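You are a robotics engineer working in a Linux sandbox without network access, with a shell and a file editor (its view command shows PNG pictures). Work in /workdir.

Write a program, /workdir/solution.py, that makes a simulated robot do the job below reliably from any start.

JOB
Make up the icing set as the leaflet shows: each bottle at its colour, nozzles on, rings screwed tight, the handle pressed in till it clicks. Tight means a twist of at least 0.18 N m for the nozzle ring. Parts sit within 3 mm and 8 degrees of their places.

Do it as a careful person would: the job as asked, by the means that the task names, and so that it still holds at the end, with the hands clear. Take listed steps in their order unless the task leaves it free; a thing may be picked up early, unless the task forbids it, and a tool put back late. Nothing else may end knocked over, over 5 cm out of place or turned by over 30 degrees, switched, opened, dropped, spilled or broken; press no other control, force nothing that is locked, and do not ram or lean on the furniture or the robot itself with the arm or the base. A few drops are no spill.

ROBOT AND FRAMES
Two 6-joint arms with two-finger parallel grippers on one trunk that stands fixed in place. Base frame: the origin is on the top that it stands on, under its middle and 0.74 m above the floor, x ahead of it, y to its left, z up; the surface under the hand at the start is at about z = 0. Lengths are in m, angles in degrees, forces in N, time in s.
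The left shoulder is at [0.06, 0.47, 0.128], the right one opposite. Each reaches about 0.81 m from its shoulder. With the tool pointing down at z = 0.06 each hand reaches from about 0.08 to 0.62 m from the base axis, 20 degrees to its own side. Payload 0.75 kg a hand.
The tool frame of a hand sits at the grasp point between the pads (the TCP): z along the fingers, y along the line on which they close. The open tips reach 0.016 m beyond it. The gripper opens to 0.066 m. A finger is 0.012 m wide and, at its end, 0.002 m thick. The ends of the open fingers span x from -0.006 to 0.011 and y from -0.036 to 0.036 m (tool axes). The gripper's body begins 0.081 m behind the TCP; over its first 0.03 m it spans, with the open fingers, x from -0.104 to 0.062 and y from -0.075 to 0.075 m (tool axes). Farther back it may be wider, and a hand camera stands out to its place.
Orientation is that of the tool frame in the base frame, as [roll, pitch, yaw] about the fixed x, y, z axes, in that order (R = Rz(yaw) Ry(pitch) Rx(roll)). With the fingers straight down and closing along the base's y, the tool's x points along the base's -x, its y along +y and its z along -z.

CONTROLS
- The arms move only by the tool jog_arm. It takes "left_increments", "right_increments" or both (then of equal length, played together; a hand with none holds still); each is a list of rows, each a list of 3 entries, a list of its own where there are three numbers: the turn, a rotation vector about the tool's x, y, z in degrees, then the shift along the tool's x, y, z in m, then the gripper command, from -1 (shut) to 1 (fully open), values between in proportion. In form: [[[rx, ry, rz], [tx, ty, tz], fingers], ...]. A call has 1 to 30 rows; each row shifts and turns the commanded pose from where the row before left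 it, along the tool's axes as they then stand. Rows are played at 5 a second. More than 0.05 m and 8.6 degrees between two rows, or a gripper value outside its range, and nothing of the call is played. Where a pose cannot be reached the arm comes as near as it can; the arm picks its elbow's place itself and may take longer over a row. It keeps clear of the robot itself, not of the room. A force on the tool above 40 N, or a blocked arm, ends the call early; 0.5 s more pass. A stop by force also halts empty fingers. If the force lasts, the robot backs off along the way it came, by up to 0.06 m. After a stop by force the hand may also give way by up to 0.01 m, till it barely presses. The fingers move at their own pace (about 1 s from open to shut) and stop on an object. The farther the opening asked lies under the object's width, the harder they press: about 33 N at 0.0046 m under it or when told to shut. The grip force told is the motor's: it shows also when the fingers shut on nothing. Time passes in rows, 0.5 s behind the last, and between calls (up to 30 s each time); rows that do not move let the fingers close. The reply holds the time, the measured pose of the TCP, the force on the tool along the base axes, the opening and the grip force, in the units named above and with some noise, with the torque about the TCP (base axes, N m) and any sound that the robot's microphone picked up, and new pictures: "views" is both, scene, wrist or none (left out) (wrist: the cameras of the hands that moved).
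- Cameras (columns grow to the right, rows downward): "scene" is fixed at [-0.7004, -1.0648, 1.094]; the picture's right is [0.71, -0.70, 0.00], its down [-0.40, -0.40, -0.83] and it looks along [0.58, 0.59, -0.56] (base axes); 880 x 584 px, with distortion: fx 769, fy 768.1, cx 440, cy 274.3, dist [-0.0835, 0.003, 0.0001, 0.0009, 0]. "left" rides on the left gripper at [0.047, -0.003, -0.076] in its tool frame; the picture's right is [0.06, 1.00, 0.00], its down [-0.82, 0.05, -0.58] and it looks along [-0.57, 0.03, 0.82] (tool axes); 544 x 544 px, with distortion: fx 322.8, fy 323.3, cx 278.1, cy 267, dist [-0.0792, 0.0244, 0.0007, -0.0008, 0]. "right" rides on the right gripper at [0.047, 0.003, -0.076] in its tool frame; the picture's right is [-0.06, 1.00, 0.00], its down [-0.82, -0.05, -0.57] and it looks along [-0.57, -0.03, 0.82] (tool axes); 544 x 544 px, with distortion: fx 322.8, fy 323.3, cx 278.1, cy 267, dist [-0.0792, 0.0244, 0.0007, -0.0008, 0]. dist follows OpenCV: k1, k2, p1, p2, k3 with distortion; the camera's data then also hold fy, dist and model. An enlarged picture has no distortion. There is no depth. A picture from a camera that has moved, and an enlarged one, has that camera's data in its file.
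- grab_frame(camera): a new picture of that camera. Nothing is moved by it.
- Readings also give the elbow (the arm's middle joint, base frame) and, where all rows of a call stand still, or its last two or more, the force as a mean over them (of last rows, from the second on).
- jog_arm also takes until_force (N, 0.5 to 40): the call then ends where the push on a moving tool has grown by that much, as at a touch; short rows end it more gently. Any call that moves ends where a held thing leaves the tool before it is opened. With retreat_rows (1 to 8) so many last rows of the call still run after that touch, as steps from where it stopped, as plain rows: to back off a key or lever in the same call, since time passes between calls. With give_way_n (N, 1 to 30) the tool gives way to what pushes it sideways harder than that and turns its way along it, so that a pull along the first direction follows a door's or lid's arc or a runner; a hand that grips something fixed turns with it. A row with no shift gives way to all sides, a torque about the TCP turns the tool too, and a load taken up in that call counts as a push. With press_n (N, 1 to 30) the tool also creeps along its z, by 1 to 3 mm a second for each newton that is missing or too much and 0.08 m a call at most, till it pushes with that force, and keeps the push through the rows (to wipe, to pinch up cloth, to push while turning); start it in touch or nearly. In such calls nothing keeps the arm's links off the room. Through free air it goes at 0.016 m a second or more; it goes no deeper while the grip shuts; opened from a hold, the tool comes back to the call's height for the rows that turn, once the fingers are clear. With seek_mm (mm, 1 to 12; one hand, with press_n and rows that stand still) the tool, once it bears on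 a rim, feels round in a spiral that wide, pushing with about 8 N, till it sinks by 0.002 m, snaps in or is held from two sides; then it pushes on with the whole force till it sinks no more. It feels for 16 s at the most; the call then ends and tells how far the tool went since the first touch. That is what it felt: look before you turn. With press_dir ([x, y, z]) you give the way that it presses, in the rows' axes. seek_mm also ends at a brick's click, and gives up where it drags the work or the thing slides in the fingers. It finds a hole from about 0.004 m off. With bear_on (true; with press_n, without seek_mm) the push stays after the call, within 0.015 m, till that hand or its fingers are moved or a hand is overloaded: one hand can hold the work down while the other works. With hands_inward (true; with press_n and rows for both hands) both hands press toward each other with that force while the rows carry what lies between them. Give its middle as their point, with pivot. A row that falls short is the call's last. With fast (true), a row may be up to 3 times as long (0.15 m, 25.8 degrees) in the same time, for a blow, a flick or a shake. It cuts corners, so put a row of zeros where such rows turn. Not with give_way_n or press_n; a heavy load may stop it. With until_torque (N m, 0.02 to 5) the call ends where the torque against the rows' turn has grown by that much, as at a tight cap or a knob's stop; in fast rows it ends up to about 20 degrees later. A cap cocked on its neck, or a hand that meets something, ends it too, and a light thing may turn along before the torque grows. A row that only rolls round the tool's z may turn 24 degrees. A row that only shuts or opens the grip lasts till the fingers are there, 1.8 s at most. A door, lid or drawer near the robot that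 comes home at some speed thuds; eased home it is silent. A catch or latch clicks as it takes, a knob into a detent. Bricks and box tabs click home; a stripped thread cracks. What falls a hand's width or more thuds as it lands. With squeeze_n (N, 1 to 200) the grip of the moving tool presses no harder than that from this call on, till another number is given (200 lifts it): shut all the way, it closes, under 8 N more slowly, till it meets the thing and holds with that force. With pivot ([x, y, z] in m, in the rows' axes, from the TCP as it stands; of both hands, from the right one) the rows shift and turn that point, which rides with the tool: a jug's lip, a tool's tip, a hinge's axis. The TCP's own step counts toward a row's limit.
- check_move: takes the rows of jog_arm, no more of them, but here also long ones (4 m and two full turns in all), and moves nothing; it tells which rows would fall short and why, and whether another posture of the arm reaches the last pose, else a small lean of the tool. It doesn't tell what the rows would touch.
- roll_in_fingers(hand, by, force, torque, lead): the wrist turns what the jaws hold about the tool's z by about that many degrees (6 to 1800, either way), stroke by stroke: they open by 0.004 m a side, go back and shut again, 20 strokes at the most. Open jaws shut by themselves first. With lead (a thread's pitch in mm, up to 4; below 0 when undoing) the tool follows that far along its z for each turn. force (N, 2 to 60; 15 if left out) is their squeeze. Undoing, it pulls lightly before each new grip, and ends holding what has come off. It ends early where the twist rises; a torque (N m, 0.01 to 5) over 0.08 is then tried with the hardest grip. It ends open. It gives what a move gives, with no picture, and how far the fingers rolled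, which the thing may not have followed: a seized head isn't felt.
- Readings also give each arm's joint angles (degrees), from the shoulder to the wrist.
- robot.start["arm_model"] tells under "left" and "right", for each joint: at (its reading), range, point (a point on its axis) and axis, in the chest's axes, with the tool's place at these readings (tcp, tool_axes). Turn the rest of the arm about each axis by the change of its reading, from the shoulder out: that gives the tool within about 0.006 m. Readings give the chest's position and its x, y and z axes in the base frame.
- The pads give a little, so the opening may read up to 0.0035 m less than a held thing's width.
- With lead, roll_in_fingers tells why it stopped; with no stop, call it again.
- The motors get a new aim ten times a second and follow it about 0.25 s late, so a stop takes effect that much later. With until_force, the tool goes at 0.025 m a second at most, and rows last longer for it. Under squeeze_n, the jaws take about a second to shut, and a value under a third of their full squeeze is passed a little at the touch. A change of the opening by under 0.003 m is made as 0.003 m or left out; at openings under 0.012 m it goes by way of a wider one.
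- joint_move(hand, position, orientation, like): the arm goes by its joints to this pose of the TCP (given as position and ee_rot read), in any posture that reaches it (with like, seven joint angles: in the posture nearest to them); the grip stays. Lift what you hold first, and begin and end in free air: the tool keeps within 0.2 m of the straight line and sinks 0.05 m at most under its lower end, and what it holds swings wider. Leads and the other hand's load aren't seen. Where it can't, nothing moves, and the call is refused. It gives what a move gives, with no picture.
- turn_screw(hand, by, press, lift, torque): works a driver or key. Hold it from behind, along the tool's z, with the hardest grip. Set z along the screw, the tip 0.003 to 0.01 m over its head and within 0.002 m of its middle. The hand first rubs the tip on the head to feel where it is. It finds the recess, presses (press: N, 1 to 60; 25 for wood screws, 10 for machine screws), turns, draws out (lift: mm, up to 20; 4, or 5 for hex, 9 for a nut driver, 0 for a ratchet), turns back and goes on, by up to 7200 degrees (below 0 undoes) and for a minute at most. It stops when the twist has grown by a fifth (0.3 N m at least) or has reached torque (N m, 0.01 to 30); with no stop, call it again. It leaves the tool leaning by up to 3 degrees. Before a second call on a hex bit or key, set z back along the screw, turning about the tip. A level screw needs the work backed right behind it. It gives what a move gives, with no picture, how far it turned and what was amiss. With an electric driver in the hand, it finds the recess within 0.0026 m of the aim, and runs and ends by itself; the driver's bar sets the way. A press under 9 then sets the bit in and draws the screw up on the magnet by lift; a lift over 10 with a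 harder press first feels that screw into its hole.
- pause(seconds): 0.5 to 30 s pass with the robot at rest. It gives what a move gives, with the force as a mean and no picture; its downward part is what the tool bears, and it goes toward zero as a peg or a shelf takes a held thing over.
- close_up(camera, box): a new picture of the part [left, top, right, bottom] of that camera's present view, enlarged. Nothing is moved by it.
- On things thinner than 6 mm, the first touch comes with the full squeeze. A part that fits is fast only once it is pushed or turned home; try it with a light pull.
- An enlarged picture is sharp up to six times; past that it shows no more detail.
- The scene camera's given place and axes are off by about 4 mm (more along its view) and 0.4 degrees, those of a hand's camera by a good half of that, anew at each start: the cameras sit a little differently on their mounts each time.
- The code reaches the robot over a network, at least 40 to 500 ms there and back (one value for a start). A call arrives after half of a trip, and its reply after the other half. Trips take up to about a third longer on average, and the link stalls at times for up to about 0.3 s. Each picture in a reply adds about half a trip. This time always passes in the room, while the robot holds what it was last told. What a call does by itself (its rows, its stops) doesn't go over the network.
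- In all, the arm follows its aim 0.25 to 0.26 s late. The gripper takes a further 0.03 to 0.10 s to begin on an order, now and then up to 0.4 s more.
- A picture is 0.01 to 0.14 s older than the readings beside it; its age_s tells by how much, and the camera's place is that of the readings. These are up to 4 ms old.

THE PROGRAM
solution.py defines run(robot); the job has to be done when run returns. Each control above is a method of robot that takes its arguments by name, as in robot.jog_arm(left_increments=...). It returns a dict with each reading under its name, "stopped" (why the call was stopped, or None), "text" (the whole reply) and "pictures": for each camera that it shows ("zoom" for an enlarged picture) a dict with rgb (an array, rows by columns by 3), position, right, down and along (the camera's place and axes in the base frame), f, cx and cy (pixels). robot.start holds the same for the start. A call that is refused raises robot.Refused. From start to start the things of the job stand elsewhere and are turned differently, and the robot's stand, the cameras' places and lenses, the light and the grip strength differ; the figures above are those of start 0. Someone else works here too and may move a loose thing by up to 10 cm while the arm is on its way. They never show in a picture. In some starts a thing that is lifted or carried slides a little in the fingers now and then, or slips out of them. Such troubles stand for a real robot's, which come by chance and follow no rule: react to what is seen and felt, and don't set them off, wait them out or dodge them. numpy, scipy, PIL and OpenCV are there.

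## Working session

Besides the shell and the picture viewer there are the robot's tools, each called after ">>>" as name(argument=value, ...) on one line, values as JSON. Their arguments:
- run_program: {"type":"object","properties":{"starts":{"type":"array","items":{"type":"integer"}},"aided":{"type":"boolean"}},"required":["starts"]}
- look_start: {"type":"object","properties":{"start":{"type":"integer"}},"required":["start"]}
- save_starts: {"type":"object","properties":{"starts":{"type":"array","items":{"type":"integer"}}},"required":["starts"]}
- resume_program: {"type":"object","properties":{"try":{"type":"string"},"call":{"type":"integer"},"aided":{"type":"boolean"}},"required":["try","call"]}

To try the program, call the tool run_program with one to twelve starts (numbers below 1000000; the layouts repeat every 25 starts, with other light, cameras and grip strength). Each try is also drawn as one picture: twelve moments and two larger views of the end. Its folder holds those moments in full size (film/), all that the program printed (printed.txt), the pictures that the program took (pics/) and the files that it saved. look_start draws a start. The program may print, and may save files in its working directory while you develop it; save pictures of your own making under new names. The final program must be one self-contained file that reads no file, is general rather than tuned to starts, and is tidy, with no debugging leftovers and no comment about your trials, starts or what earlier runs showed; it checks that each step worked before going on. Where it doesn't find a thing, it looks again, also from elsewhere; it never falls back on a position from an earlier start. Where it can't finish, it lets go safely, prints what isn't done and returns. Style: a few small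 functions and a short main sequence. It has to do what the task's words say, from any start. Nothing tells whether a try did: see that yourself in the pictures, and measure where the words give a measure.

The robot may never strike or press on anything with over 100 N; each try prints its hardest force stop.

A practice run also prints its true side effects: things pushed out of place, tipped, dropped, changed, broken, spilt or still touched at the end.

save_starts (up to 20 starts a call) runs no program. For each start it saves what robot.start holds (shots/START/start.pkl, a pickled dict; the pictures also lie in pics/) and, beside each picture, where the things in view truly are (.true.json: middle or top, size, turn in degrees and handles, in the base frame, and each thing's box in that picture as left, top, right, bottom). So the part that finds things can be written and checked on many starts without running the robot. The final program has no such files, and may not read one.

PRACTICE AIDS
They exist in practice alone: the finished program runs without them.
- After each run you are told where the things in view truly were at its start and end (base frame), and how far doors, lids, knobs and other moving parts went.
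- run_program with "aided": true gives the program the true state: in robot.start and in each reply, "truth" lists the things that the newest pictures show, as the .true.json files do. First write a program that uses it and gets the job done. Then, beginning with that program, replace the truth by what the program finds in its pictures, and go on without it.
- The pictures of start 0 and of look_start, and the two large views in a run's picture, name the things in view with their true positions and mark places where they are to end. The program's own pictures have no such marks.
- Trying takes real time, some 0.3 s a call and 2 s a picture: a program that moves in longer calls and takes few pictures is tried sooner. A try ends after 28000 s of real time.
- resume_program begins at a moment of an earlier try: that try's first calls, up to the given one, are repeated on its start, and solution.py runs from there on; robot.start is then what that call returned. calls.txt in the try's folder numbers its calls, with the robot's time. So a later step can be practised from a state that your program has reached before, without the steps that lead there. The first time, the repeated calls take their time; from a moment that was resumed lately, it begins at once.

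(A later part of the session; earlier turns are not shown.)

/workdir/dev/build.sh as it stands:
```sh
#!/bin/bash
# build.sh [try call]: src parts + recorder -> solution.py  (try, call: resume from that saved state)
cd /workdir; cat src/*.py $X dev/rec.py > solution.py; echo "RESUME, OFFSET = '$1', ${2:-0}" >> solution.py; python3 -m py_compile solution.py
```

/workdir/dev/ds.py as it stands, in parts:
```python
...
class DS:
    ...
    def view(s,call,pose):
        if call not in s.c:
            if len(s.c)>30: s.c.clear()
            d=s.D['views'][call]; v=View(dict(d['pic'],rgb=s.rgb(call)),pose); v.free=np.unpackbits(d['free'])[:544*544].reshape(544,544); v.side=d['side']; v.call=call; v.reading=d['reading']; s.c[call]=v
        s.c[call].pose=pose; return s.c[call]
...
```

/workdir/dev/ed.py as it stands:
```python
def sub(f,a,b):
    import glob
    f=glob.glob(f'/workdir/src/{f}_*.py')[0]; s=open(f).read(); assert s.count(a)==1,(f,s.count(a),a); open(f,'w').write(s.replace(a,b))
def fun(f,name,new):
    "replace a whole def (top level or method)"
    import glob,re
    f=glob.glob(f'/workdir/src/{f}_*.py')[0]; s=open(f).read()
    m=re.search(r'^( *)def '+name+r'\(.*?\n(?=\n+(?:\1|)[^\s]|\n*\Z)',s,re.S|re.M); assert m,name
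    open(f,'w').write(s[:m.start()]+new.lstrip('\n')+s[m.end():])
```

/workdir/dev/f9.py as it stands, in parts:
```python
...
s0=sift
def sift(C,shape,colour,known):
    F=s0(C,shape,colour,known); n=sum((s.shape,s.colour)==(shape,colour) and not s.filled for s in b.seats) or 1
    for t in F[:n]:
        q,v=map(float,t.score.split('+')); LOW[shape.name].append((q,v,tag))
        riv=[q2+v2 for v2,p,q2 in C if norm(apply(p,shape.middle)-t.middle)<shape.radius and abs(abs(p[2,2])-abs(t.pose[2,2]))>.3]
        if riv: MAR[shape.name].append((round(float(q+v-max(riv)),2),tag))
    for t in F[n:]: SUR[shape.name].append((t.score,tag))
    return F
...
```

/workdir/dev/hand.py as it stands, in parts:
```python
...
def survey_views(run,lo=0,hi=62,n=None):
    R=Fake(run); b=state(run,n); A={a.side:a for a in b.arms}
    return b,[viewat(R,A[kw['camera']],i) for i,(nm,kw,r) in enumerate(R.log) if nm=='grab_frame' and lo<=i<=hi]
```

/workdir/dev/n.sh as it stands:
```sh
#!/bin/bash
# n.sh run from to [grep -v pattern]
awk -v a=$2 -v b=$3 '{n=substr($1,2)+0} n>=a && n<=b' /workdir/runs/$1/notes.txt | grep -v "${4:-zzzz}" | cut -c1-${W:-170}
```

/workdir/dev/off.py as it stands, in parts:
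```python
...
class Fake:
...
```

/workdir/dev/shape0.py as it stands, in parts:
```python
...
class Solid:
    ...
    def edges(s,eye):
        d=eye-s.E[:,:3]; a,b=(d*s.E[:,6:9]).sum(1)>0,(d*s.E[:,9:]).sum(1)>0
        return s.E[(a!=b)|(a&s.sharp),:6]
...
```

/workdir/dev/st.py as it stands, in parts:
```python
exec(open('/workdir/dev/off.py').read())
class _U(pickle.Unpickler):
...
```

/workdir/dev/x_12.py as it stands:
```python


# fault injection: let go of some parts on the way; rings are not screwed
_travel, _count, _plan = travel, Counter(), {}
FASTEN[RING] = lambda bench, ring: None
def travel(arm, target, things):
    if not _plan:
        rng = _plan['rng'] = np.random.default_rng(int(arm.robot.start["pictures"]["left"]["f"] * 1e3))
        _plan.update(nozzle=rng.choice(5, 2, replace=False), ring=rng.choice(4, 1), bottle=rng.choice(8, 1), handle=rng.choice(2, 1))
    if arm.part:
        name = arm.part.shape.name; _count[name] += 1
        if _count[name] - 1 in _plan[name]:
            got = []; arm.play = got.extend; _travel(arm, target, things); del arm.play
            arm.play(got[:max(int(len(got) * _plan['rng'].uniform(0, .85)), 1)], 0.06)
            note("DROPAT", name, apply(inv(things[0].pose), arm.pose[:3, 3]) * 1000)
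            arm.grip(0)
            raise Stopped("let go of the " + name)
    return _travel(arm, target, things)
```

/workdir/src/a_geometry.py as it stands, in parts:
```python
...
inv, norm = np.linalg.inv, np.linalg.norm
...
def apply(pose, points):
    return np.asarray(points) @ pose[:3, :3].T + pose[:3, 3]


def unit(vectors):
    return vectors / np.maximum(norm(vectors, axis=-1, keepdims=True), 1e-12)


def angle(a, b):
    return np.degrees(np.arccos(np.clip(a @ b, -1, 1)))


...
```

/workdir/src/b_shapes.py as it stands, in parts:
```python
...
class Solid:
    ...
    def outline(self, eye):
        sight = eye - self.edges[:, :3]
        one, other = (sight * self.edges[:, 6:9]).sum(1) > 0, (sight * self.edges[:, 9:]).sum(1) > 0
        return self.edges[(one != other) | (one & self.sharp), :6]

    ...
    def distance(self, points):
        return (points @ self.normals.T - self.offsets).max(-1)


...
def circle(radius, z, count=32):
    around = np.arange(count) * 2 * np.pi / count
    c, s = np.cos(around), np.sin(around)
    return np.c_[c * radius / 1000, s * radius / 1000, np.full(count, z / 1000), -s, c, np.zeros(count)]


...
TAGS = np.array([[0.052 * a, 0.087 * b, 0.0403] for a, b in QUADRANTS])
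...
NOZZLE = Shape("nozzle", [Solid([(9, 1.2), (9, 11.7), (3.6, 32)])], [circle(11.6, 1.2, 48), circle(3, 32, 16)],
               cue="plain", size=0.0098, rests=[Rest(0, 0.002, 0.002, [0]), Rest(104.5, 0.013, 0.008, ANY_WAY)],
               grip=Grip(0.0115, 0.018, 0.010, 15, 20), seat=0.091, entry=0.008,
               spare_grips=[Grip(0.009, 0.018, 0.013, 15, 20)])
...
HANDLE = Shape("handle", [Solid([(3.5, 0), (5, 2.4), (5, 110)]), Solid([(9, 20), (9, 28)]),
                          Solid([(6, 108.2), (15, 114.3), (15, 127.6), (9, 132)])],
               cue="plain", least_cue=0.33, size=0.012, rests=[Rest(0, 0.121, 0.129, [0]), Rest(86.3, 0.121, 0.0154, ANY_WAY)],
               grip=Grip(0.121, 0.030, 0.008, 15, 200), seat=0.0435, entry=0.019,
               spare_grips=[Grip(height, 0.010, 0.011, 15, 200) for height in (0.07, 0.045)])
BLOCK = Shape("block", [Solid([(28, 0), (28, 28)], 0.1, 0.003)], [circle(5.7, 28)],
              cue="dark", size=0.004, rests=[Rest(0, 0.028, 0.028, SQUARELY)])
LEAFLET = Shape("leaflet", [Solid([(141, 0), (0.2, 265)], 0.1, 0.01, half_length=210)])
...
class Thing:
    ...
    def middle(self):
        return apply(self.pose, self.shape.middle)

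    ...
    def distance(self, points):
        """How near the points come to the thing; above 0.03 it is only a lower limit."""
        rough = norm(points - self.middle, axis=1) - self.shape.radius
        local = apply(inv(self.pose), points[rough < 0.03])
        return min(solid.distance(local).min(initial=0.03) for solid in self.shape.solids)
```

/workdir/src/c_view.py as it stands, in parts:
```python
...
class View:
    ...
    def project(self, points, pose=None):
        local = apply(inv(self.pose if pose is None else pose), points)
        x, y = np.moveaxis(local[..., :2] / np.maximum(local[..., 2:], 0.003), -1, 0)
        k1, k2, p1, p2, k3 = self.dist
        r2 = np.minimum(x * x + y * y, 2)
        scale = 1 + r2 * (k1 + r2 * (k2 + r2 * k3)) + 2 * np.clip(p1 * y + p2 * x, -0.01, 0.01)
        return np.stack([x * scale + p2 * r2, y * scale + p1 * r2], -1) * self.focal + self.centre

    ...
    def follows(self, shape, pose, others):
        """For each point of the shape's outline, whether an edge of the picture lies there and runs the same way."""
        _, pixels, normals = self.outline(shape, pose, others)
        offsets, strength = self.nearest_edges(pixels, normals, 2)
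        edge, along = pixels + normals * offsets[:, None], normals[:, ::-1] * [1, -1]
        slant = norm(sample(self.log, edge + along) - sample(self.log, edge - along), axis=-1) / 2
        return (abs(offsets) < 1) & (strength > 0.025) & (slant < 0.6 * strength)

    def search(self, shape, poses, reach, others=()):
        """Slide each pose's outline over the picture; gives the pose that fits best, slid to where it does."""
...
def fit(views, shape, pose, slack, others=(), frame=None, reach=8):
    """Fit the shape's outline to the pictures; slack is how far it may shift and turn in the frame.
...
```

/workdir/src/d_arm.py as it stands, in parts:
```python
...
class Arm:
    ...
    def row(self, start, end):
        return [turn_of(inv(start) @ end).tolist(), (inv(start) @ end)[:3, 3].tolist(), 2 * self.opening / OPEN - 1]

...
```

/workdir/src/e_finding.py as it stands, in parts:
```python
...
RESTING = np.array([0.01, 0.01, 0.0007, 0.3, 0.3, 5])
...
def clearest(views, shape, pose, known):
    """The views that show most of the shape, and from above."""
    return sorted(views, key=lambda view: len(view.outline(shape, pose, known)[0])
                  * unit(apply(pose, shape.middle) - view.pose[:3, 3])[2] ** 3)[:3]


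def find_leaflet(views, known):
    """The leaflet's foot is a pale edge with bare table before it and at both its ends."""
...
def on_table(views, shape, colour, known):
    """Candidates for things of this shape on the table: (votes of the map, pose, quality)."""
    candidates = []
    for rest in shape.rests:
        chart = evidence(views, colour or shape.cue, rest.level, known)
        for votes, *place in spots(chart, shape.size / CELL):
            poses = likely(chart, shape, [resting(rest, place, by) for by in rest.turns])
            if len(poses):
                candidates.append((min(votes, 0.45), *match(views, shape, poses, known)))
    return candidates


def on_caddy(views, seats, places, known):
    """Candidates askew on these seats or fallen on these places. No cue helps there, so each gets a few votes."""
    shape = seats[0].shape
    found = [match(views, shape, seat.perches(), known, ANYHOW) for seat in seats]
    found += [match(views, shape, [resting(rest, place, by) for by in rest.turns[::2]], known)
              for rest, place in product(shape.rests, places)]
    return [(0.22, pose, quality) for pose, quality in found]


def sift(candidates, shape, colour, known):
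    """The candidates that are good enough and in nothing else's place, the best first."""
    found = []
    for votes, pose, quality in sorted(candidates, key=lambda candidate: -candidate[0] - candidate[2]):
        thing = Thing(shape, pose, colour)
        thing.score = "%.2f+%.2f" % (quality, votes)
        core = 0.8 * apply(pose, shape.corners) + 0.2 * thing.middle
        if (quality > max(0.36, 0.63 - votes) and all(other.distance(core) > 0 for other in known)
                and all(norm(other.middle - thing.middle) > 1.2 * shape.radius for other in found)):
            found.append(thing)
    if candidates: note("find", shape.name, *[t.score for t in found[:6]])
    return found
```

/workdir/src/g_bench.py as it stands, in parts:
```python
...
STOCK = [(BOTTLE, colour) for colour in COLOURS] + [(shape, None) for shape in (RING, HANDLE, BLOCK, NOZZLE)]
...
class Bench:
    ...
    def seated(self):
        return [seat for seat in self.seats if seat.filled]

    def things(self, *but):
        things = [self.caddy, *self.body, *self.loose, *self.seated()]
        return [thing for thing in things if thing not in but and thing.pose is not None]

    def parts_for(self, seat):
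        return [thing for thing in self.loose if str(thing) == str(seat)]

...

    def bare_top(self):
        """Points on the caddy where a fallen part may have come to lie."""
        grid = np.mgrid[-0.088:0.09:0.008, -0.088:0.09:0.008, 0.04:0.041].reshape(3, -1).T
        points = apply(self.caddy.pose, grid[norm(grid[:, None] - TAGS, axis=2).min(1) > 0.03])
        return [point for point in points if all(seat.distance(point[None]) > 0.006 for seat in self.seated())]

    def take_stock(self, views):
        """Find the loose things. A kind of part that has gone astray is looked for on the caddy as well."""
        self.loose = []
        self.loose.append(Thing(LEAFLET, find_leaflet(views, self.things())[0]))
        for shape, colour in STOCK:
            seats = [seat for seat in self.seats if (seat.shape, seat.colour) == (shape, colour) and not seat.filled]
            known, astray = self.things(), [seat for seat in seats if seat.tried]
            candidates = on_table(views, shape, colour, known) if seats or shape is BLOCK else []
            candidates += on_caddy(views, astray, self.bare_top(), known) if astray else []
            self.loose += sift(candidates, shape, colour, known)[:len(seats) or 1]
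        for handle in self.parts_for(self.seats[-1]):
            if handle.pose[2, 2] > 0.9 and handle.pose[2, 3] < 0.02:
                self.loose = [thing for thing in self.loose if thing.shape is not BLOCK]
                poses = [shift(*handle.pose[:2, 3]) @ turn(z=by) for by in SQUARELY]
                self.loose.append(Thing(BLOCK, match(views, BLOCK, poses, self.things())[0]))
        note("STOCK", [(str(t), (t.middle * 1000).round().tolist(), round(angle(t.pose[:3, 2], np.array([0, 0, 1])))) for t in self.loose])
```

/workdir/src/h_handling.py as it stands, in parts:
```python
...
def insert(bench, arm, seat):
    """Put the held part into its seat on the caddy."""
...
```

>>> run_program(starts=[400,409,410,319,306,318], aided=true)

```text
start 400: the program ran to its end; ended at 1877 s after 1189 calls; force stops 0; side effects: none; picture: runs/033_start400/film.png
truly, at the start (base frame, m): icing caddy middle [0.335, -0.051, 0.031], turned -13.0 degrees; pink icing bottle middle [0.443, -0.365, 0.049], turned -24.0 degrees; star nozzle middle [0.117, 0.038, 0.016], turned -155.0 degrees; yellow icing bottle middle [0.401, 0.175, 0.049], turned 19.0 degrees; star nozzle middle [0.082, 0.082, 0.016], turned -176.0 degrees; blue icing bottle middle [0.451, -0.266, 0.049], turned 81.0 degrees; star nozzle middle [0.324, 0.129, 0.016], turned -48.0 degrees; green icing bottle middle [0.409, 0.293, 0.049], turned 37.0 degrees; star nozzle middle [0.303, 0.21, 0.016], turned 64.0 degrees; nozzle ring middle [0.162, -0.119, 0.009], turned 58.0 degrees; nozzle ring middle [0.232, -0.288, 0.009], turned -106.0 degrees; nozzle ring middle [0.366, -0.209, 0.009], turned -74.0 degrees; nozzle ring middle [0.183, -0.219, 0.009], turned 116.0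 degrees; caddy handle middle [0.125, 0.255, 0.012], turned 32.0 degrees; handle block middle [0.139, 0.215, 0.014], turned -99.0 degrees; icing set leaflet middle [0.614, 0.016, 0.133], turned -94.0 degrees
truly, at the end (base frame, m): icing caddy middle [0.335, -0.051, 0.031], turned -13.0 degrees; pink icing bottle middle [0.296, 0.011, 0.061], turned 77.0 degrees; star nozzle middle [0.375, -0.112, 0.119], turned 179.0 degrees; yellow icing bottle middle [0.396, -0.012, 0.061], turned 167.0 degrees; star nozzle middle [0.271, -0.09, 0.119], turned 153.0 degrees; star nozzle middle [0.296, 0.011, 0.119], turned 61.0 degrees; green icing bottle middle [0.374, -0.112, 0.061], turned -12.0 degrees; star nozzle middle [0.396, -0.011, 0.119], turned 27.0 degrees; nozzle ring middle [0.272, -0.089, 0.106], turned 63.0 degrees; nozzle ring middle [0.396, -0.012, 0.106], turned 105.0 degrees; nozzle ring middle [0.374, -0.112, 0.106], turned -27.0 degrees; nozzle ring middle [0.296, 0.011, 0.106], turned 134.0 degrees; caddy handle middle [0.335, -0.051, 0.108], turned 134.0 degrees; handle block middle [0.139, 0.215, 0.014], turned -99.0 degrees
114 let go of the bottle
371 let go of the nozzle
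493 the nozzle is not where it should be
597 let go of the nozzle
777 let go of the ring
1052 let go of the handle
The handle has clicked home.
real 4195 cpu 1675

start 409: the program ran to its end; ended at 1958 s after 1185 calls; force stops 0; side effects: none; picture: runs/033_start409/film.png
truly, at the start (base frame, m): icing caddy middle [0.259, -0.09, 0.031], turned 117.0 degrees; pink icing bottle middle [0.505, -0.303, 0.049], turned -26.0 degrees; star nozzle middle [0.252, 0.093, 0.016], turned -15.0 degrees; yellow icing bottle middle [0.453, 0.013, 0.049], turned -112.0 degrees; star nozzle middle [0.178, 0.122, 0.016], turned 93.0 degrees; blue icing bottle middle [0.429, -0.292, 0.049], turned -100.0 degrees; star nozzle middle [0.36, 0.09, 0.016], turned -111.0 degrees; green icing bottle middle [0.408, 0.167, 0.049], turned -10.0 degrees; star nozzle middle [0.248, 0.175, 0.016], turned 92.0 degrees; nozzle ring middle [0.186, -0.292, 0.009], turned -15.0 degrees; nozzle ring middle [0.301, -0.279, 0.009], turned -119.0 degrees; nozzle ring middle [0.272, -0.411, 0.009], turned 58.0 degrees; caddy handle middle [0.297, 0.353, 0.012], turned 65.0 degrees; handle block middle [0.28, 0.24, 0.014], turned -90.0 degrees; icing set leaflet middle [0.612, -0.015, 0.133], turned -94.0 degrees
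truly, at the end (base frame, m): icing caddy middle [0.259, -0.09, 0.031], turned 117.0 degrees; pink icing bottle middle [0.236, -0.161, 0.061], turned 27.0 degrees; star nozzle middle [0.329, -0.112, 0.119], turned -167.0 degrees; yellow icing bottle middle [0.189, -0.066, 0.061], turned -153.0 degrees; star nozzle middle [0.237, -0.161, 0.119], turned -80.0 degrees; blue icing bottle middle [0.329, -0.112, 0.061], turned -63.0 degrees; star nozzle middle [0.19, -0.067, 0.119], turned -98.0 degrees; green icing bottle middle [0.282, -0.019, 0.061], turned -63.0 degrees; star nozzle middle [0.283, -0.019, 0.119], turned 68.0 degrees; nozzle ring middle [0.236, -0.161, 0.106], turned 142.0 degrees; nozzle ring middle [0.189, -0.066, 0.106], turned 117.0 degrees; nozzle ring middle [0.329, -0.112, 0.106], turned -108.0 degrees; nozzle ring middle [0.282, -0.019, 0.106], turned 145.0 degrees; caddy handle middle [0.259, -0.09, 0.108], turned 6.0 degrees; handle block middle [0.28, 0.24, 0.014], turned -90.0 degrees
115 let go of the bottle
398 let go of the nozzle
528 let go of the nozzle
671 let go of the ring
951 let go of the handle
1039 stopped in row 5 (left hand): the held thing left the tool; the commanded pose is now the measured one
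The handle has clicked home.
real 5156 cpu 2571

start 410: the simulator could not run this start; take another

start 319: the simulator could not run this start; take another

start 306: the simulator could not run this start; take another

start 318: the simulator could not run this start; take another
```

```bash
cd /workdir; uptime; free -m | head -2; ls -d runs/033_*; for d in runs/033_*; do echo $d $(ls $d | wc -l) $(ls $d/pics 2>/dev/null | wc -l) $(tail -1 $d/calls.txt 2>/dev/null); done; (dmesg 2>/dev/null | grep -i "oom\|killed" | tail -5); cat /sys/fs/cgroup/memory.events 2>/dev/null | tr '\n' ' '; ps aux --sort=-rss | head -4 | cut -c1-160; for r in 400 409; do grep "DROPAT\|TROUBLE\|STATE\|find [nrh]\|SET DOWN" runs/033_start$r/notes.txt | awk '/STATE/{c=$4; if(c-l>20) print $1,"cpu+"c-l; l=c; next} {print}' | grep -v "find handle\|let go" | cut -c1-90 | tr '\n' ';'; echo; echo; done
```

```text
 01:19:18 up  5:00,  0 users,  load average: 0.00, 0.25, 0.75
               total        used        free      shared  buff/cache   available
Mem:            3984         284        3775          13          98        3700
runs/033_start306
runs/033_start318
runs/033_start319
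runs/033_start400
runs/033_start409
runs/033_start410
runs/033_start306 5 106
runs/033_start318 5 106
runs/033_start319 5 112
runs/033_start400 34 558 1189 1877.1 s jog_arm
runs/033_start409 34 588 1185 1958.3 s jog_arm
runs/033_start410 5 106
USER       PID %CPU %MEM    VSZ   RSS TTY      STAT START   TIME COMMAND
root         1  0.7  0.3  65136 13140 ?        S<Ll Jan03   2:08 /process_api --firecracker-init --addr 0.0.0.0:2024 --max-ws-buffer-size 32768 --block-local-co
agent     1090  0.0  0.1   5788  4820 ?        Ss   Jan03   0:00 bash /dev/fd/3
[61] find ring 0.94+0.45 0.92+0.45 0.89+0.45 0.83+0.45;[61] find nozzle 0.57+0.42 0.54+0.38 0.52+0.37 0.49+0.38;[62] cpu+39;[113] DROPAT bottle [ 31.  130.1 135.2];[170] find ring 0.94+0.45 0.92+0.45 0.89+0.45 0.89+0.45;[170] find nozzle 0.68+0.38 0.61+0.37 0.53+0.38 0.43+0.32;[171] cpu+553;[370] DROPAT nozzle [-94.1 249.3  99.8];[445] find ring 0.94+0.45 0.87+0.45 0.86+0.45 0.85+0.45 0.49+0.16;[445] find nozzle 0.42+0.38 0.45+0.22 0.44+0.22 0.36+0.29 0.42+0.22 0.42+0.22;[446] cpu+245;[493] TROUBLE the nozzle is not where it should be;[559] find ring 0.92+0.45 0.92+0.45 0.89+0.45 0.87+0.45;[559] find nozzle 0.48+0.32;[560] cpu+54;[593] SET DOWN [191.1  91.1  11.3] -0.25;[596] DROPAT nozzle [-180.2  172.8   69.4];[663] find ring 0.92+0.45 0.90+0.45 0.86+0.45 0.85+0.45;[663] find nozzle 0.48+0.24;[664] cpu+56;[688] SET DOWN [191.1  91.1  11.3] -0.25;[752] cpu+41;[776] DROPAT ring [-132.3  -93.9  197.4];[851] find ring 0.95+0.45 0.89+0.45 0.86+0.45 0.85+0.45 0.59+0.22 0.54+0.22;[852] cpu+264;[973] SET DOWN [ 271. -200.   18.] 6.12e-17;[1019] cpu+38;[1051] DROPAT handle [-328.3  234.3  250.3];[1128] cpu+322;

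[61] find ring 0.93+0.45 0.91+0.45 0.88+0.45 0.75+0.45;[61] find nozzle 0.56+0.45 0.55+0.45 0.55+0.45 0.50+0.43;[62] cpu+40;[114] DROPAT bottle [  93.5 -124.2  135.5];[171] find ring 0.96+0.45 0.93+0.45 0.93+0.45 0.88+0.45;[171] find nozzle 0.65+0.45 0.54+0.45 0.52+0.45 0.44+0.45 0.37+0.33;[202] find ring 0.98+0.45 0.94+0.45 0.94+0.45 0.88+0.45;[202] find nozzle 0.62+0.45 0.55+0.45 0.55+0.45 0.52+0.45;[203] cpu+1102;[397] DROPAT nozzle [ 242.3 -111.1   84.1];[472] find ring 0.91+0.45 0.90+0.45 0.84+0.45 0.79+0.45;[472] find nozzle 0.54+0.45 0.52+0.43 0.50+0.22 0.49+0.22 0.48+0.22 0.46+0.22;[473] cpu+230;[527] DROPAT nozzle [165.3 -88.5 143.6];[602] find ring 0.96+0.45 0.92+0.45 0.91+0.45 0.91+0.45;[602] find nozzle 0.53+0.43 0.55+0.22 0.53+0.22 0.47+0.22 0.43+0.22 0.41+0.22;[603] cpu+240;[670] DROPAT ring [-130.4  138.5  193.7];[745] find ring 0.94+0.45 0.93+0.45 0.88+0.45 0.78+0.45 0.42+0.22;[746] cpu+263;[864] SET DOWN [440. -59.  18.] 6.12e-17;[918] cpu+40;[950] DROPAT handle [ 320.9 -254.7  278.7];[1026] cpu+298;[1039] TROUBLE stopped in row 5 (left hand): the held thing left the tool; the commanded p;[1114] cpu+290;
```

```bash
cd /workdir && ls runs/033_start306; cat runs/033_start306/printed.txt | tail -3; cat dev/st.py | head -20
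python3 - <<'EOF'
import sys; sys.path.insert(0,'/workdir/dev')
from ed import *
fun('e','match','''
def match(views, shape, poses, known, slack=RESTING, tries=4):
    """The best fit near any of the poses, and the share of its outline that follows edges."""
    views, fits = clearest(views, shape, poses[len(poses) // 2], known), []
    for group in np.array_split(poses, min(len(poses), tries)):
        guess = views[0].search(shape, group, 2 * round(400 * shape.size), known)
        pose, _ = fit(views, shape, guess, slack, known, reach=4)
        hits = np.concatenate([view.follows(shape, pose, known) for view in views])
        fits.append((pose, hits.sum() / max(len(hits), 40)))
    return max(fits, key=lambda found: found[1])
''')
sub('e','for by in rest.turns[::2]], known)','for by in rest.turns[::2]], known, tries=2)')
fun('g','bare_top','''
    def bare_top(self, spacing):
        """Points on the caddy where a fallen part may have come to lie."""
        grid = np.mgrid[-0.088:0.094:spacing, -0.088:0.094:spacing, 0.04:0.041].reshape(3, -1).T
        points = apply(self.caddy.pose, grid[norm(grid[:, None] - TAGS, axis=2).min(1) > 0.03])
        return [point for point in points if all(seat.distance(point[None]) > 0.006 for seat in self.seated())]

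    def find(self, views, shape, colour):
        """The loose things of one kind. If one has gone astray and is not clearly on the table, the caddy is searched too."""
        seats = [seat for seat in self.seats if (seat.shape, seat.colour) == (shape, colour)]
        wanted, known = sum(not seat.filled for seat in seats) if seats else 1, self.things()
        candidates = on_table(views, shape, colour, known) if wanted else []
        if len(sift(candidates, shape, colour, known, 0.72)) < wanted and any(seat.tried for seat in seats):
            missed = [seat for seat in seats if seat.tried and not seat.filled]
            candidates += on_caddy(views, shape, missed, self.bare_top(shape.size), known)
        return sift(candidates, shape, colour, known, 0.62)[:wanted]
''')
s=open('/workdir/src/g_bench.py').read()
a,b=s.index('        """Find the loose things. A kind'),s.index('        for handle in self.parts_for(self.seats[-1])')
open('/workdir/src/g_bench.py','w').write(s[:a]+'''        """Find all the loose things. A handle that stands upright has its block under it."""
        self.loose = []
        self.loose.append(Thing(LEAFLET, find_leaflet(views, self.things())[0]))
        for shape, colour in STOCK:
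            self.loose += self.find(views, shape, colour)
'''+s[b:])
sub('e','def on_caddy(views, seats, places, known):','def on_caddy(views, shape, seats, places, known):')
sub('e','    shape = seats[0].shape\n','')
sub('e','return [(0.22, pose, quality)','return [(0.15, pose, quality)')
sub('e','def sift(candidates, shape, colour, known):','def sift(candidates, shape, colour, known, enough):')
sub('e','max(0.36, 0.63 - votes)','max(0.34, enough - votes)')
EOF
cat > dev/f12.py <<'EOF'
exec(open('/workdir/dev/hand.py').read())
# re-run the surveys of an aided run; compare with the truth seen in them
run=sys.argv[1]; R=Fake(run); lo=0
for l in open(f'/workdir/runs/{run}/notes.txt').read().split('\n'):
    w=l.split()
    if len(w)<2: continue
    c=int(w[0][1:-1])
    if w[1]=='TROUBLE': lo=c
    if w[1]=='STATE' and lo:
        b,V=survey_views(run,lo+1,c,c); T={}
        for v in V:
            for t in R.log[v.call][2].get('truth',[]): T[tuple(t['centre'])]=t
        N=[]; note=lambda*a:N.append(a); t0=time.process_time(); b.take_stock(V); out=f'[{c}] {time.process_time()-t0:.0f}s'
        for t in b.loose[1:]:
            if t.shape is BLOCK: continue
            u=min([u for u in T.values() if {'nozzle':'star','handle':'caddy handle'}.get(t.shape.name,t.shape.name) in u['name']],key=lambda u:norm(u['centre']-t.middle),default=None)
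            d=norm(u['centre']-t.middle)*1000 if u else 999
            if d>13 or (t.pose[2,2]<.9 and t.shape is not HANDLE) or t.pose[2,3]>.03: out+=f" | {t} {t.score} z{t.middle[2]*1000:.0f} tilt {angle(t.pose[:3,2],np.array([0,0,1])):.0f}/{u and u['tilt']} off {d:.0f}"
        print(out,'LACK',dict(Counter(str(s) for s in b.seats if not s.filled)-Counter(map(str,b.loose)))); lo=0
EOF
export OMP_NUM_THREADS=1 OPENBLAS_NUM_THREADS=1; python3 dev/f12.py 033_start400 >/tmp/o1 2>&1 & python3 dev/f12.py 033_start409 >/tmp/o2 2>&1; wait; cat /tmp/o1 /tmp/o2 | cut -c1-250
```

```text
pics
printed.txt
solution.py
state62.pkl
state95.pkl
115 let go of the bottle
exec(open('/workdir/dev/off.py').read())
class _U(pickle.Unpickler):
    def persistent_load(s,k): return globals().get(k)
def state(run,n=None):
    fs=sorted(glob.glob(f'/workdir/runs/{run}/state*.pkl'),key=lambda f:int(f.split('state')[-1][:-4]))
    return _U(open(fs[-1] if n is None else f'/workdir/runs/{run}/state{n}.pkl','rb')).load()
Bench.parts=lambda s,shape:[t for t in s.loose if t.shape is shape]
_state=state
def state(run,n=None):
    b=_state(run,n)
    if 'seated' in vars(b):
        old=vars(b).pop('seated'); b.seats=[Seat(*p) for p in product((BOTTLE,NOZZLE,RING),POCKETS)]+[Seat(HANDLE,np.eye(4))]
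        for seat in b.seats:
            for c,p in b.pockets.items():
                if np.allclose(p,seat.place): seat.colour=c
            for part,p in old.items():
                if part.shape is seat.shape and norm((p-seat.place)[:2,3])<.02: seat.place=p; seat.tried=seat.filled=seat.done=True
        b.place_caddy(b.caddy.pose); Arm.anchor=lambda s:None; b.body=Bench(Shot()).body
    return b
[171] 15s | yellow bottle 0.86+0.45 z23 tilt 90/90 off 2 | nozzle 0.43+0.32 z7 tilt 105/105 off 4 LACK {}
[446] 10s | nozzle 0.46+0.29 z7 tilt 104/105 off 5 LACK {}
[560] 9s | nozzle 0.48+0.32 z8 tilt 104/105 off 2 LACK {}
[664] 79s | nozzle 0.48+0.24 z7 tilt 104/105 off 4 LACK {}
[852] 9s | ring 0.85+0.45 z9 tilt 180/180 off 2 LACK {}
[1128] 5s LACK {}
[203] 20s | nozzle 0.62+0.45 z6 tilt 104/0 off 10 LACK {}
[473] 10s LACK {}
[603] 10s LACK {}
[746] 8s | ring 0.94+0.45 z9 tilt 180/None off 999 | ring 0.93+0.45 z10 tilt 0/None off 999 | ring 0.88+0.45 z10 tilt 0/None off 999 | ring 0.78+0.45 z10 tilt 0/None off 999 | handle 0.51+0.30 z12 tilt 86/None off 999 LACK {}
[1026] 72s LACK {}
[1114] 4s LACK {}
```

```bash
cd /workdir && W=700 dev/n.sh 033_start409 171 202 'find [rhn]\|block$\|seat\|travel\|SURVEY' | sed "s/\.0//g; s/('ring[^)]*), //g"; cat > dev/f13.py <<'EOF'
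exec(open('/workdir/dev/hand.py').read())
note=lambda*a:0
b,V=survey_views('033_start409',116,203,203); b.take_stock(V); t=[t for t in b.loose if t.shape is NOZZLE and t.pose[2,2]<.9][0]
known=[k for k in b.things() if k.shape is not NOZZLE]; print(t.middle*1000); ims=[]
for v,p,q in on_table(V,NOZZLE,None,known):
    if norm(p[:2,3]-t.middle[:2])<.03:
        print(v,q,p[:3,3]*1000,p[2,2]); row=[]
        for w in clearest(V,NOZZLE,p,known):
            c=w.project(t.middle); im=cv2.resize(cv2.getRectSubPix(cv2.imread(w.file),(70,70),tuple(c.tolist())),(210,210),interpolation=cv2.INTER_CUBIC); print('  ',w.call,unit(w.pose[:3,3]-t.middle))
            for x,h in zip(w.outline(NOZZLE,p,known)[1],w.follows(NOZZLE,p,known)): cv2.circle(im,tuple(np.int32(((x-c)*3+104.5).round()).tolist()),0,(0,255,0) if h else (0,0,255),-1)
            row.append(im)
        ims.append(np.hstack(row))
cv2.imwrite('/tmp/m.png',np.vstack(ims))
EOF
python3 dev/f13.py
```

```text
[171] find bottle 0.70+0.45
[171] find bottle 0.85+0.45
[171] find bottle 0.79+0.45
[171] find block 0.77+0.45
[171] STOCK [('leaflet', [659, -15, 135], 1), ('green bottle', [333, 61, 50], 0), ('blue bottle', [431, -289, 50], 0), ('pink bottle', [507, -299, 51], 0), ('block', [280, 243, 14], 0), ('nozzle', [252, 95, 16], 0), ('nozzle', [178, 126, 16], 0), ('nozzle', [247, 177, 16], 0), ('nozzle', [363, 94, 7], 105)]
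[202] find bottle 0.66+0.45
[202] find bottle 0.88+0.45
[202] find bottle 0.83+0.45
[202] find block 0.91+0.45
[202] STOCK [('leaflet', [659, -15, 135], 1), ('green bottle', [332, 60, 51], 0), ('blue bottle', [431, -289, 50], 0), ('pink bottle', [507, -299, 50], 0), ('handle', [298, 358, 12], 86), ('block', [280, 243, 14], 0), ('nozzle', [356, 91, 6], 104), ('nozzle', [177, 125, 16], 0), ('nozzle', [248, 177, 16], 0), ('nozzle', [253, 94, 16], 0)]
[356.4  90.4   6.2]
0.45 0.5223529411764706 [359.2  91.2   0.1] 0.9999967837375954
   176 [0.  0.2 1. ]
   127 [-0.3  0.1  1. ]
   178 [-0.3  0.1  1. ]
0.45 0.6183745583038869 [346.4  78.6  10.2] -0.2495875235192974
   176 [0.  0.2 1. ]
   127 [-0.3  0.1  1. ]
   182 [-0.4  0.4  0.8]
```

View /tmp/m.png

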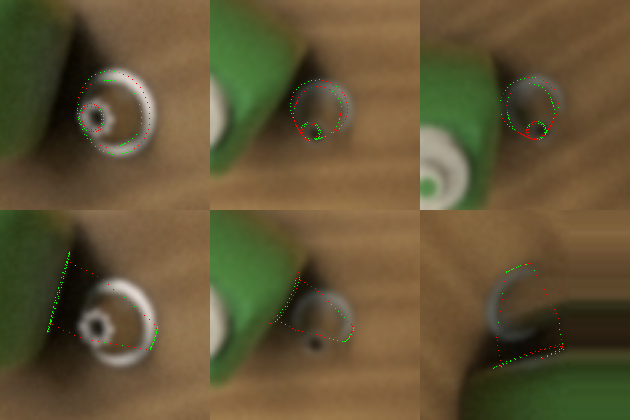

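```bash
cd /workdir && python3 - <<'EOF'
import sys; sys.path.insert(0,'/workdir/dev')
from ed import *
sub('c','''"""For each point of the shape's outline, whether''','''"""For each stretch of the shape's outline, whether''')
sub('c','''        return (abs(offsets) < 1) & (strength > 0.025) & (slant < 0.6 * strength)
''','''        hits = (abs(offsets) < 1) & (strength > 0.025) & (slant < 0.6 * strength)
        return hits[np.unique(pixels // 2, axis=0, return_index=True)[1]]
''')
s=open('/workdir/dev/f9.py').read()
s=s.replace('def sift(C,shape,colour,known):\n    F=s0(C,shape,colour,known);','def sift(C,shape,colour,known,en):\n    F=s0(C,shape,colour,known,en)\n    if en>.7: return F\n   ')
open('/workdir/dev/f9.py','w').write(s)
EOF
export OMP_NUM_THREADS=1 OPENBLAS_NUM_THREADS=1; python3 dev/f13.py | grep -v '^  '; python3 dev/f9.py 301 302 306 307 308 316 318 319 320 321 >/tmp/o1 2>&1 & python3 dev/f9.py 400 403 405 409 410 411 414 415 417 424 >/tmp/o2 2>&1; wait; cat /tmp/o1 /tmp/o2 | cut -c1-220
```

```text
316/61 - handle [317. 338.  11.] 0.1 
316/61 + handle [312. 335.  11.] 0.1 0.56+0.33
320/392 - nozzle [106. 329.   8.] -0.3 
320/392 + nozzle [100. 325.  16.] 1.0 0.67+0.45
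bottle low [(0.71, 0.45, '306/61'), (0.71, 0.45, '318/61'), (0.71, 0.45, '319/61')] margin [(0.33, '306/61'), (0.38, '301/61'), (0.38, '319/61')] surplus []
ring low [(0.7, 0.45, '302/61'), (0.71, 0.45, '302/61'), (0.75, 0.45, '302/61')] margin [(0.4, '302/61'), (0.42, '302/61'), (0.5, '302/61')] surplus [('0.41+0.27', '320/392')]
handle low [(0.44, 0.34, '306/313'), (0.44, 0.35, '301/61'), (0.45, 0.3, '319/61')] margin [] surplus []
block low [(0.82, 0.45, '319/61'), (0.86, 0.45, '301/61'), (0.87, 0.45, '306/61')] margin [] surplus []
nozzle low [(0.55, 0.45, '319/61'), (0.56, 0.45, '319/61'), (0.58, 0.45, '306/313')] margin [(0.22, '320/392'), (0.24, '319/61'), (0.24, '319/61')] surplus []
400/785 - nozzle [402. 158.   7.] -0.3 
400/785 + nozzle [399. 157.  16.] 1.0 0.47+0.40
bottle low [(0.65, 0.45, '400/488'), (0.7, 0.45, '409/61'), (0.72, 0.45, '403/61')] margin [(0.28, '409/61'), (0.34, '400/488'), (0.34, '405/61')] surplus []
ring low [(0.7, 0.45, '410/61'), (0.7, 0.45, '410/61'), (0.74, 0.45, '410/61')] margin [(0.43, '403/61'), (0.45, '410/61'), (0.45, '410/61')] surplus [('0.34+0.29', '403/61'), ('0.34+0.45', '411/61')]
handle low [(0.44, 0.27, '400/864'), (0.47, 0.25, '400/785'), (0.48, 0.31, '409/61')] margin [] surplus []
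block low [(0.56, 0.28, '405/513'), (0.73, 0.45, '400/785'), (0.74, 0.45, '400/864')] margin [] surplus []
nozzle low [(0.47, 0.4, '400/785'), (0.5, 0.42, '409/61'), (0.52, 0.45, '403/61')] margin [(0.05, '400/785'), (0.16, '400/864'), (0.18, '400/864')] surplus []Traceback (most recent call last):
  File "/workdir/dev/f13.py", line 3, in <module>
    b,V=survey_views('033_start409',116,203,203); b.take_stock(V); t=[t for t in b.loose if t.shape is NOZZLE and t.pose[2,2]<.9][0]
                                                                     ~~~~~~~~~~~~~~~~~~~~~~~~~~~~~~~~~~~~~~~~~~~~~~~~~~~~~~~~~~~~^^^
IndexError: list index out of range
```

```bash
cd /workdir && export OMP_NUM_THREADS=1 OPENBLAS_NUM_THREADS=1; sed -i 's/if d>13 or/if 999>d>13 or t.shape is HANDLE or/' dev/f12.py; python3 dev/f12.py 033_start400 >/tmp/o1 2>&1 & python3 dev/f12.py 033_start409 >/tmp/o2 2>&1; wait; cat /tmp/o1 /tmp/o2 | cut -c1-200
```

```text
[171] 15s | yellow bottle 0.91+0.45 z23 tilt 90/90 off 2 | handle 0.41+0.26 z12 tilt 86/86 off 2 | nozzle 0.45+0.32 z7 tilt 105/105 off 4 LACK {}
[446] 10s | handle 0.59+0.24 z11 tilt 86/86 off 2 | nozzle 0.53+0.29 z7 tilt 104/105 off 5 LACK {}
[560] 9s | handle 0.46+0.25 z12 tilt 86/86 off 2 | nozzle 0.51+0.32 z8 tilt 104/105 off 2 LACK {}
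[664] 9s | handle 0.48+0.24 z12 tilt 86/86 off 2 | nozzle 0.52+0.24 z7 tilt 104/105 off 4 LACK {}
[852] 7s | ring 0.86+0.45 z9 tilt 180/180 off 2 | handle 0.55+0.27 z12 tilt 86/86 off 3 LACK {}
[1128] 5s | handle 0.54+0.31 z12 tilt 86/86 off 2 LACK {}
[203] 19s | handle 0.48+0.31 z12 tilt 86/86 off 5 LACK {}
[473] 10s | handle 0.53+0.27 z12 tilt 86/86 off 5 LACK {}
[603] 10s | handle 0.45+0.34 z12 tilt 86/86 off 5 LACK {}
[746] 7s | ring 0.94+0.45 z9 tilt 180/None off 999 | handle 0.52+0.30 z12 tilt 86/None off 999 LACK {}
[1026] 70s | handle 0.41+0.30 z10 tilt 86/86 off 7 LACK {}
[1114] 4s | handle 0.45+0.34 z12 tilt 86/86 off 3 LACK {}
```

```bash
cd /workdir && python3 - <<'EOF'
import sys; sys.path.insert(0,'/workdir/dev')
from ed import *
sub('e','min(votes, 0.45)','min(votes + shape.least_cue, 0.45)')
EOF
X=dev/x_12.py dev/build.sh
```

```text
(no output)
```

>>> run_program(starts=[410,319,306,318], aided=true)

```text
start 410: the program ran to its end; ended at 1902 s after 1084 calls; force stops 0; side effects: none; picture: runs/034_start410/film.png
truly, at the start (base frame, m): icing caddy middle [0.282, 0.015, 0.031], turned -91.0 degrees; pink icing bottle middle [0.352, -0.284, 0.049], turned -125.0 degrees; star nozzle middle [0.091, 0.003, 0.016], turned -53.0 degrees; yellow icing bottle middle [0.339, 0.196, 0.049], turned -117.0 degrees; star nozzle middle [0.041, 0.165, 0.016], turned -102.0 degrees; blue icing bottle middle [0.34, -0.186, 0.049], turned -162.0 degrees; star nozzle middle [0.222, 0.165, 0.016], turned -80.0 degrees; green icing bottle middle [0.4, 0.281, 0.049], turned -63.0 degrees; star nozzle middle [0.25, 0.225, 0.016], turned -97.0 degrees; nozzle ring middle [0.125, -0.12, 0.009], turned -103.0 degrees; nozzle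 ring middle [0.137, -0.261, 0.009], turned 33.0 degrees; nozzle ring middle [0.258, -0.121, 0.009], turned -8.0 degrees; nozzle ring middle [0.206, -0.214, 0.009], turned 83.0 degrees; caddy handle middle [0.228, 0.331, 0.012], turned 79.0 degrees; icing set leaflet middle [0.499, 0.006, 0.133], turned -91.0 degrees; handle block middle [0.255, 0.36, 0.014], turned -115.0 degrees
truly, at the end (base frame, m): icing caddy middle [0.282, 0.015, 0.031], turned -91.0 degrees; pink icing bottle middle [0.336, 0.066, 0.061], turned -90.0 degrees; star nozzle middle [0.231, 0.068, 0.119], turned -72.0 degrees; yellow icing bottle middle [0.334, -0.037, 0.061], turned 89.0 degrees; star nozzle middle [0.23, -0.036, 0.119], turned -85.0 degrees; blue icing bottle middle [0.231, 0.068, 0.061], turned -91.0 degrees; star nozzle middle [0.333, -0.038, 0.119], turned -81.0 degrees; green icing bottle middle [0.23, -0.036, 0.061], turned -91.0 degrees; star nozzle middle [0.336, 0.065, 0.119], turned -106.0 degrees; nozzle ring middle [0.23, -0.036, 0.106], turned 5.0 degrees; nozzle ring middle [0.231, 0.068, 0.106], turned -121.0 degrees; nozzle ring middle [0.334, -0.037, 0.106], turned -43.0 degrees; nozzle ring middle [0.336, 0.066, 0.106], turned -69.0 degrees; caddy handle middle [0.282, 0.015, 0.108], turned 119.0 degrees; handle block middle [0.252, 0.362, 0.014], turned -117.0 degrees
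120 let go of the bottle
426 let go of the nozzle
553 let go of the nozzle
701 let go of the ring
953 let go of the handle
The handle has clicked home.
real 1470 cpu 215

start 319: the program ran to its end; ended at 3743 s after 1986 calls; force stops 2, the hardest at 41 N; side effects: none; picture: runs/034_start319/film.png
truly, at the start (base frame, m): icing caddy middle [0.33, 0.06, 0.031], turned -90.0 degrees; pink icing bottle middle [0.458, -0.232, 0.049], turned 152.0 degrees; star nozzle middle [0.156, 0.201, 0.016], turned -39.0 degrees; yellow icing bottle middle [0.364, 0.233, 0.049], turned 145.0 degrees; star nozzle middle [0.215, 0.204, 0.016], turned 18.0 degrees; blue icing bottle middle [0.444, -0.102, 0.049], turned -15.0 degrees; star nozzle middle [0.155, 0.105, 0.016], turned -56.0 degrees; green icing bottle middle [0.444, 0.267, 0.049], turned 2.0 degrees; star nozzle middle [0.215, 0.317, 0.016], turned -132.0 degrees; nozzle ring middle [0.251, -0.101, 0.009], turned -54.0 degrees; nozzle ring middle [0.116, -0.154, 0.009], turned -106.0 degrees; nozzle ring middle [0.341, -0.163, 0.009], turned 17.0 degrees; nozzle ring middle [0.155, -0.083, 0.009], turned 49.0 degrees; caddy handle middle [0.269, 0.484, 0.012], turned 81.0 degrees; handle block middle [0.28, 0.39, 0.014], turned -90.0 degrees; icing set leaflet middle [0.631, 0.037, 0.133], turned -89.0 degrees
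truly, at the end (base frame, m): icing caddy middle [0.351, -0.004, 0.031], turned -82.0 degrees; pink icing bottle middle [0.396, 0.054, 0.061], turned -174.0 degrees; star nozzle middle [0.156, 0.201, 0.016], turned -39.0 degrees; yellow icing bottle middle [0.448, 0.405, 0.023], turned 180.0 degrees; star nozzle middle [0.215, 0.204, 0.016], turned 18.0 degrees; blue icing bottle middle [0.428, -0.047, 0.067], turned 8.0 degrees; star nozzle middle [0.155, 0.105, 0.016], turned -56.0 degrees; green icing bottle middle [0.444, 0.267, 0.049], turned 2.0 degrees; star nozzle middle [0.215, 0.317, 0.016], turned -132.0 degrees; nozzle ring middle [0.253, -0.125, 0.009], turned -82.0 degrees; nozzle ring middle [0.116, -0.154, 0.009], turned -106.0 degrees; nozzle ring middle [0.341, -0.163, 0.009], turned 17.0 degrees; nozzle ring middle [0.155, -0.083, 0.009], turned 49.0 degrees; caddy handle middle [0.269, 0.484, 0.012], turned 81.0 degrees; handle block middle [0.28, 0.39, 0.014], turned -90.0 degrees
118 let go of the bottle
225 something is in the left hand's way
377 something is in the left hand's way
497 something is in the left hand's way
612 something is in the left hand's way
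753 stopped in row 5 (left hand): the held thing left the tool; the commanded pose is now the measured one
902 something is in the left hand's way
1060 something is in the left hand's way
1214 something is in the left hand's way
1372 stopped in row 2 (left hand): the force on the tool passed its limit at 40 N (the readings are from after the stop); the commanded pose is now the measured one
1529 something is in the left hand's way
1684 something is in the left hand's way
1841 something is in the left hand's way
1966 stopped in row 4 (left hand): the force on the tool passed its limit at 41 N (the readings are from after the stop); the commanded pose is now the measured one
Not in place or not fast: blue bottle, green bottle, yellow bottle, nozzle, nozzle, nozzle, nozzle, ring, ring, ring, ring, handle
real 3731 cpu 1355

start 306: the program ran to its end; ended at 3453 s after 1546 calls; force stops 0; side effects: none; picture: runs/034_start306/film.png
truly, at the start (base frame, m): icing caddy middle [0.293, -0.003, 0.031], turned -5.0 degrees; pink icing bottle middle [0.315, -0.298, 0.049], turned 78.0 degrees; star nozzle middle [0.071, 0.078, 0.016], turned -117.0 degrees; yellow icing bottle middle [0.357, 0.176, 0.049], turned -100.0 degrees; star nozzle middle [-0.011, 0.129, 0.016], turned 105.0 degrees; blue icing bottle middle [0.372, -0.21, 0.049], turned 169.0 degrees; star nozzle middle [0.173, 0.194, 0.016], turned -144.0 degrees; green icing bottle middle [0.392, 0.317, 0.049], turned 156.0 degrees; star nozzle middle [0.272, 0.243, 0.016], turned 170.0 degrees; nozzle ring middle [0.069, -0.107, 0.009], turned 86.0 degrees; nozzle ring middle [0.253, -0.369, 0.009], turned -47.0 degrees; nozzle ring middle [0.18, -0.156, 0.009], turned -59.0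 degrees; nozzle ring middle [0.101, -0.204, 0.009], turned -135.0 degrees; caddy handle middle [0.223, 0.281, 0.012], turned -103.0 degrees; icing set leaflet middle [0.577, -0.106, 0.133], turned -98.0 degrees; handle block middle [0.23, 0.34, 0.014], turned -90.0 degrees
truly, at the end (base frame, m): icing caddy middle [0.293, -0.003, 0.031], turned -5.0 degrees; pink icing bottle middle [0.246, 0.054, 0.061], turned 175.0 degrees; star nozzle middle [0.341, -0.06, 0.119], turned -151.0 degrees; yellow icing bottle middle [0.349, 0.044, 0.061], turned 175.0 degrees; star nozzle middle [0.166, -0.07, 0.008], turned -78.0 degrees; blue icing bottle middle [0.237, -0.05, 0.061], turned 175.0 degrees; star nozzle middle [0.349, 0.043, 0.119], turned -129.0 degrees; green icing bottle middle [0.34, -0.06, 0.061], turned 85.0 degrees; star nozzle middle [0.238, -0.05, 0.119], turned -165.0 degrees; nozzle ring middle [0.069, -0.107, 0.009], turned 86.0 degrees; nozzle ring middle [0.253, -0.369, 0.009], turned -47.0 degrees; nozzle ring middle [0.18, -0.156, 0.009], turned -59.0 degrees; nozzle ring middle [0.101, -0.204, 0.009], turned -135.0 degrees; caddy handle middle [0.223, 0.281, 0.012], turned -103.0 degrees; handle block middle [0.23, 0.34, 0.014], turned -90.0 degrees
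123 let go of the bottle
433 let go of the nozzle
555 let go of the nozzle
630 there is no way to take the nozzle
743 the nozzle is not where it should be
850 a nozzle is not to be seen
920 there is no way to take the nozzle
1026 a nozzle is not to be seen
1096 there is no way to take the nozzle
1202 a nozzle is not to be seen
1280 the nozzle is not where it should be
1356 there is no way to take the nozzle
1438 the nozzle is not where it should be
1544 a nozzle is not to be seen
Not in place or not fast: nozzle, ring, ring, ring, ring, handle
real 3301 cpu 1161

start 318: the program ran to its end; ended at 6231 s after 7656 calls; force stops 1, the hardest at 56 N; side effects: none; picture: runs/034_start318/film.png
truly, at the start (base frame, m): icing caddy middle [0.298, 0.11, 0.031], turned -91.0 degrees; pink icing bottle middle [0.288, -0.226, 0.049], turned 151.0 degrees; star nozzle middle [0.134, 0.131, 0.016], turned -86.0 degrees; yellow icing bottle middle [0.31, 0.277, 0.049], turned 169.0 degrees; star nozzle middle [0.136, 0.266, 0.016], turned 119.0 degrees; blue icing bottle middle [0.365, -0.086, 0.049], turned -136.0 degrees; star nozzle middle [0.147, 0.186, 0.016], turned -59.0 degrees; green icing bottle middle [0.412, 0.305, 0.049], turned 127.0 degrees; star nozzle middle [0.188, 0.241, 0.016], turned -85.0 degrees; nozzle ring middle [0.068, -0.093, 0.009], turned 173.0 degrees; nozzle ring middle [0.129, -0.129, 0.009], turned 73.0 degrees; nozzle ring middle [0.159, -0.008, 0.009], turned -106.0 degrees; nozzle ring middle [0.194, -0.148, 0.009], turned 79.0 degrees; caddy handle middle [0.169, 0.338, 0.074], turned -121.0 degrees; icing set leaflet middle [0.582, 0.061, 0.133], turned -90.0 degrees; handle block middle [0.169, 0.338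, 0.014], turned -121.0 degrees
truly, at the end (base frame, m): icing caddy middle [0.298, 0.11, 0.031], turned -91.0 degrees; pink icing bottle middle [0.351, 0.162, 0.061], turned 178.0 degrees; star nozzle middle [0.134, 0.131, 0.016], turned -86.0 degrees; yellow icing bottle middle [0.348, 0.057, 0.061], turned 89.0 degrees; star nozzle middle [0.136, 0.266, 0.016], turned 119.0 degrees; blue icing bottle middle [0.207, 0.083, 0.063], turned 50.0 degrees; star nozzle middle [0.147, 0.186, 0.016], turned -59.0 degrees; green icing bottle middle [0.357, 0.308, 0.049], turned -179.0 degrees; star nozzle middle [0.188, 0.241, 0.016], turned -85.0 degrees; nozzle ring middle [0.068, -0.093, 0.009], turned 173.0 degrees; nozzle ring middle [0.129, -0.129, 0.009], turned 73.0 degrees; nozzle ring middle [0.159, -0.008, 0.009], turned -106.0 degrees; nozzle ring middle [0.194, -0.148, 0.009], turned 79.0 degrees; caddy handle middle [0.169, 0.338, 0.074], turned -121.0 degrees; handle block middle [0.169, 0.338, 0.014], turned -121.0 degrees
118 let go of the bottle
264 something is in the left hand's way
834 there is no way to bring the green bottle to its seat
1415 there is no way to bring the green bottle to its seat
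1878 stopped in row 5 (left hand): the held thing left the tool; the commanded pose is now the measured one
2490 there is no way to bring the green bottle to its seat
3183 there is no way to bring the green bottle to its seat
3865 there is no way to bring the green bottle to its seat
4474 there is no way to bring the green bottle to its seat
5100 there is no way to bring the green bottle to its seat
5825 stopped in row 5 (left hand): the held thing left the tool; the commanded pose is now the measured one
6438 there is no way to bring the green bottle to its seat
6919 stopped in row 5 (left hand): the held thing left the tool; the commanded pose is now the measured one
7649 there is no way to bring the green bottle to its seat
Not in place or not fast: blue bottle, green bottle, nozzle, nozzle, nozzle, nozzle, ring, ring, ring, ring, handle
real 6843 cpu 2948
```

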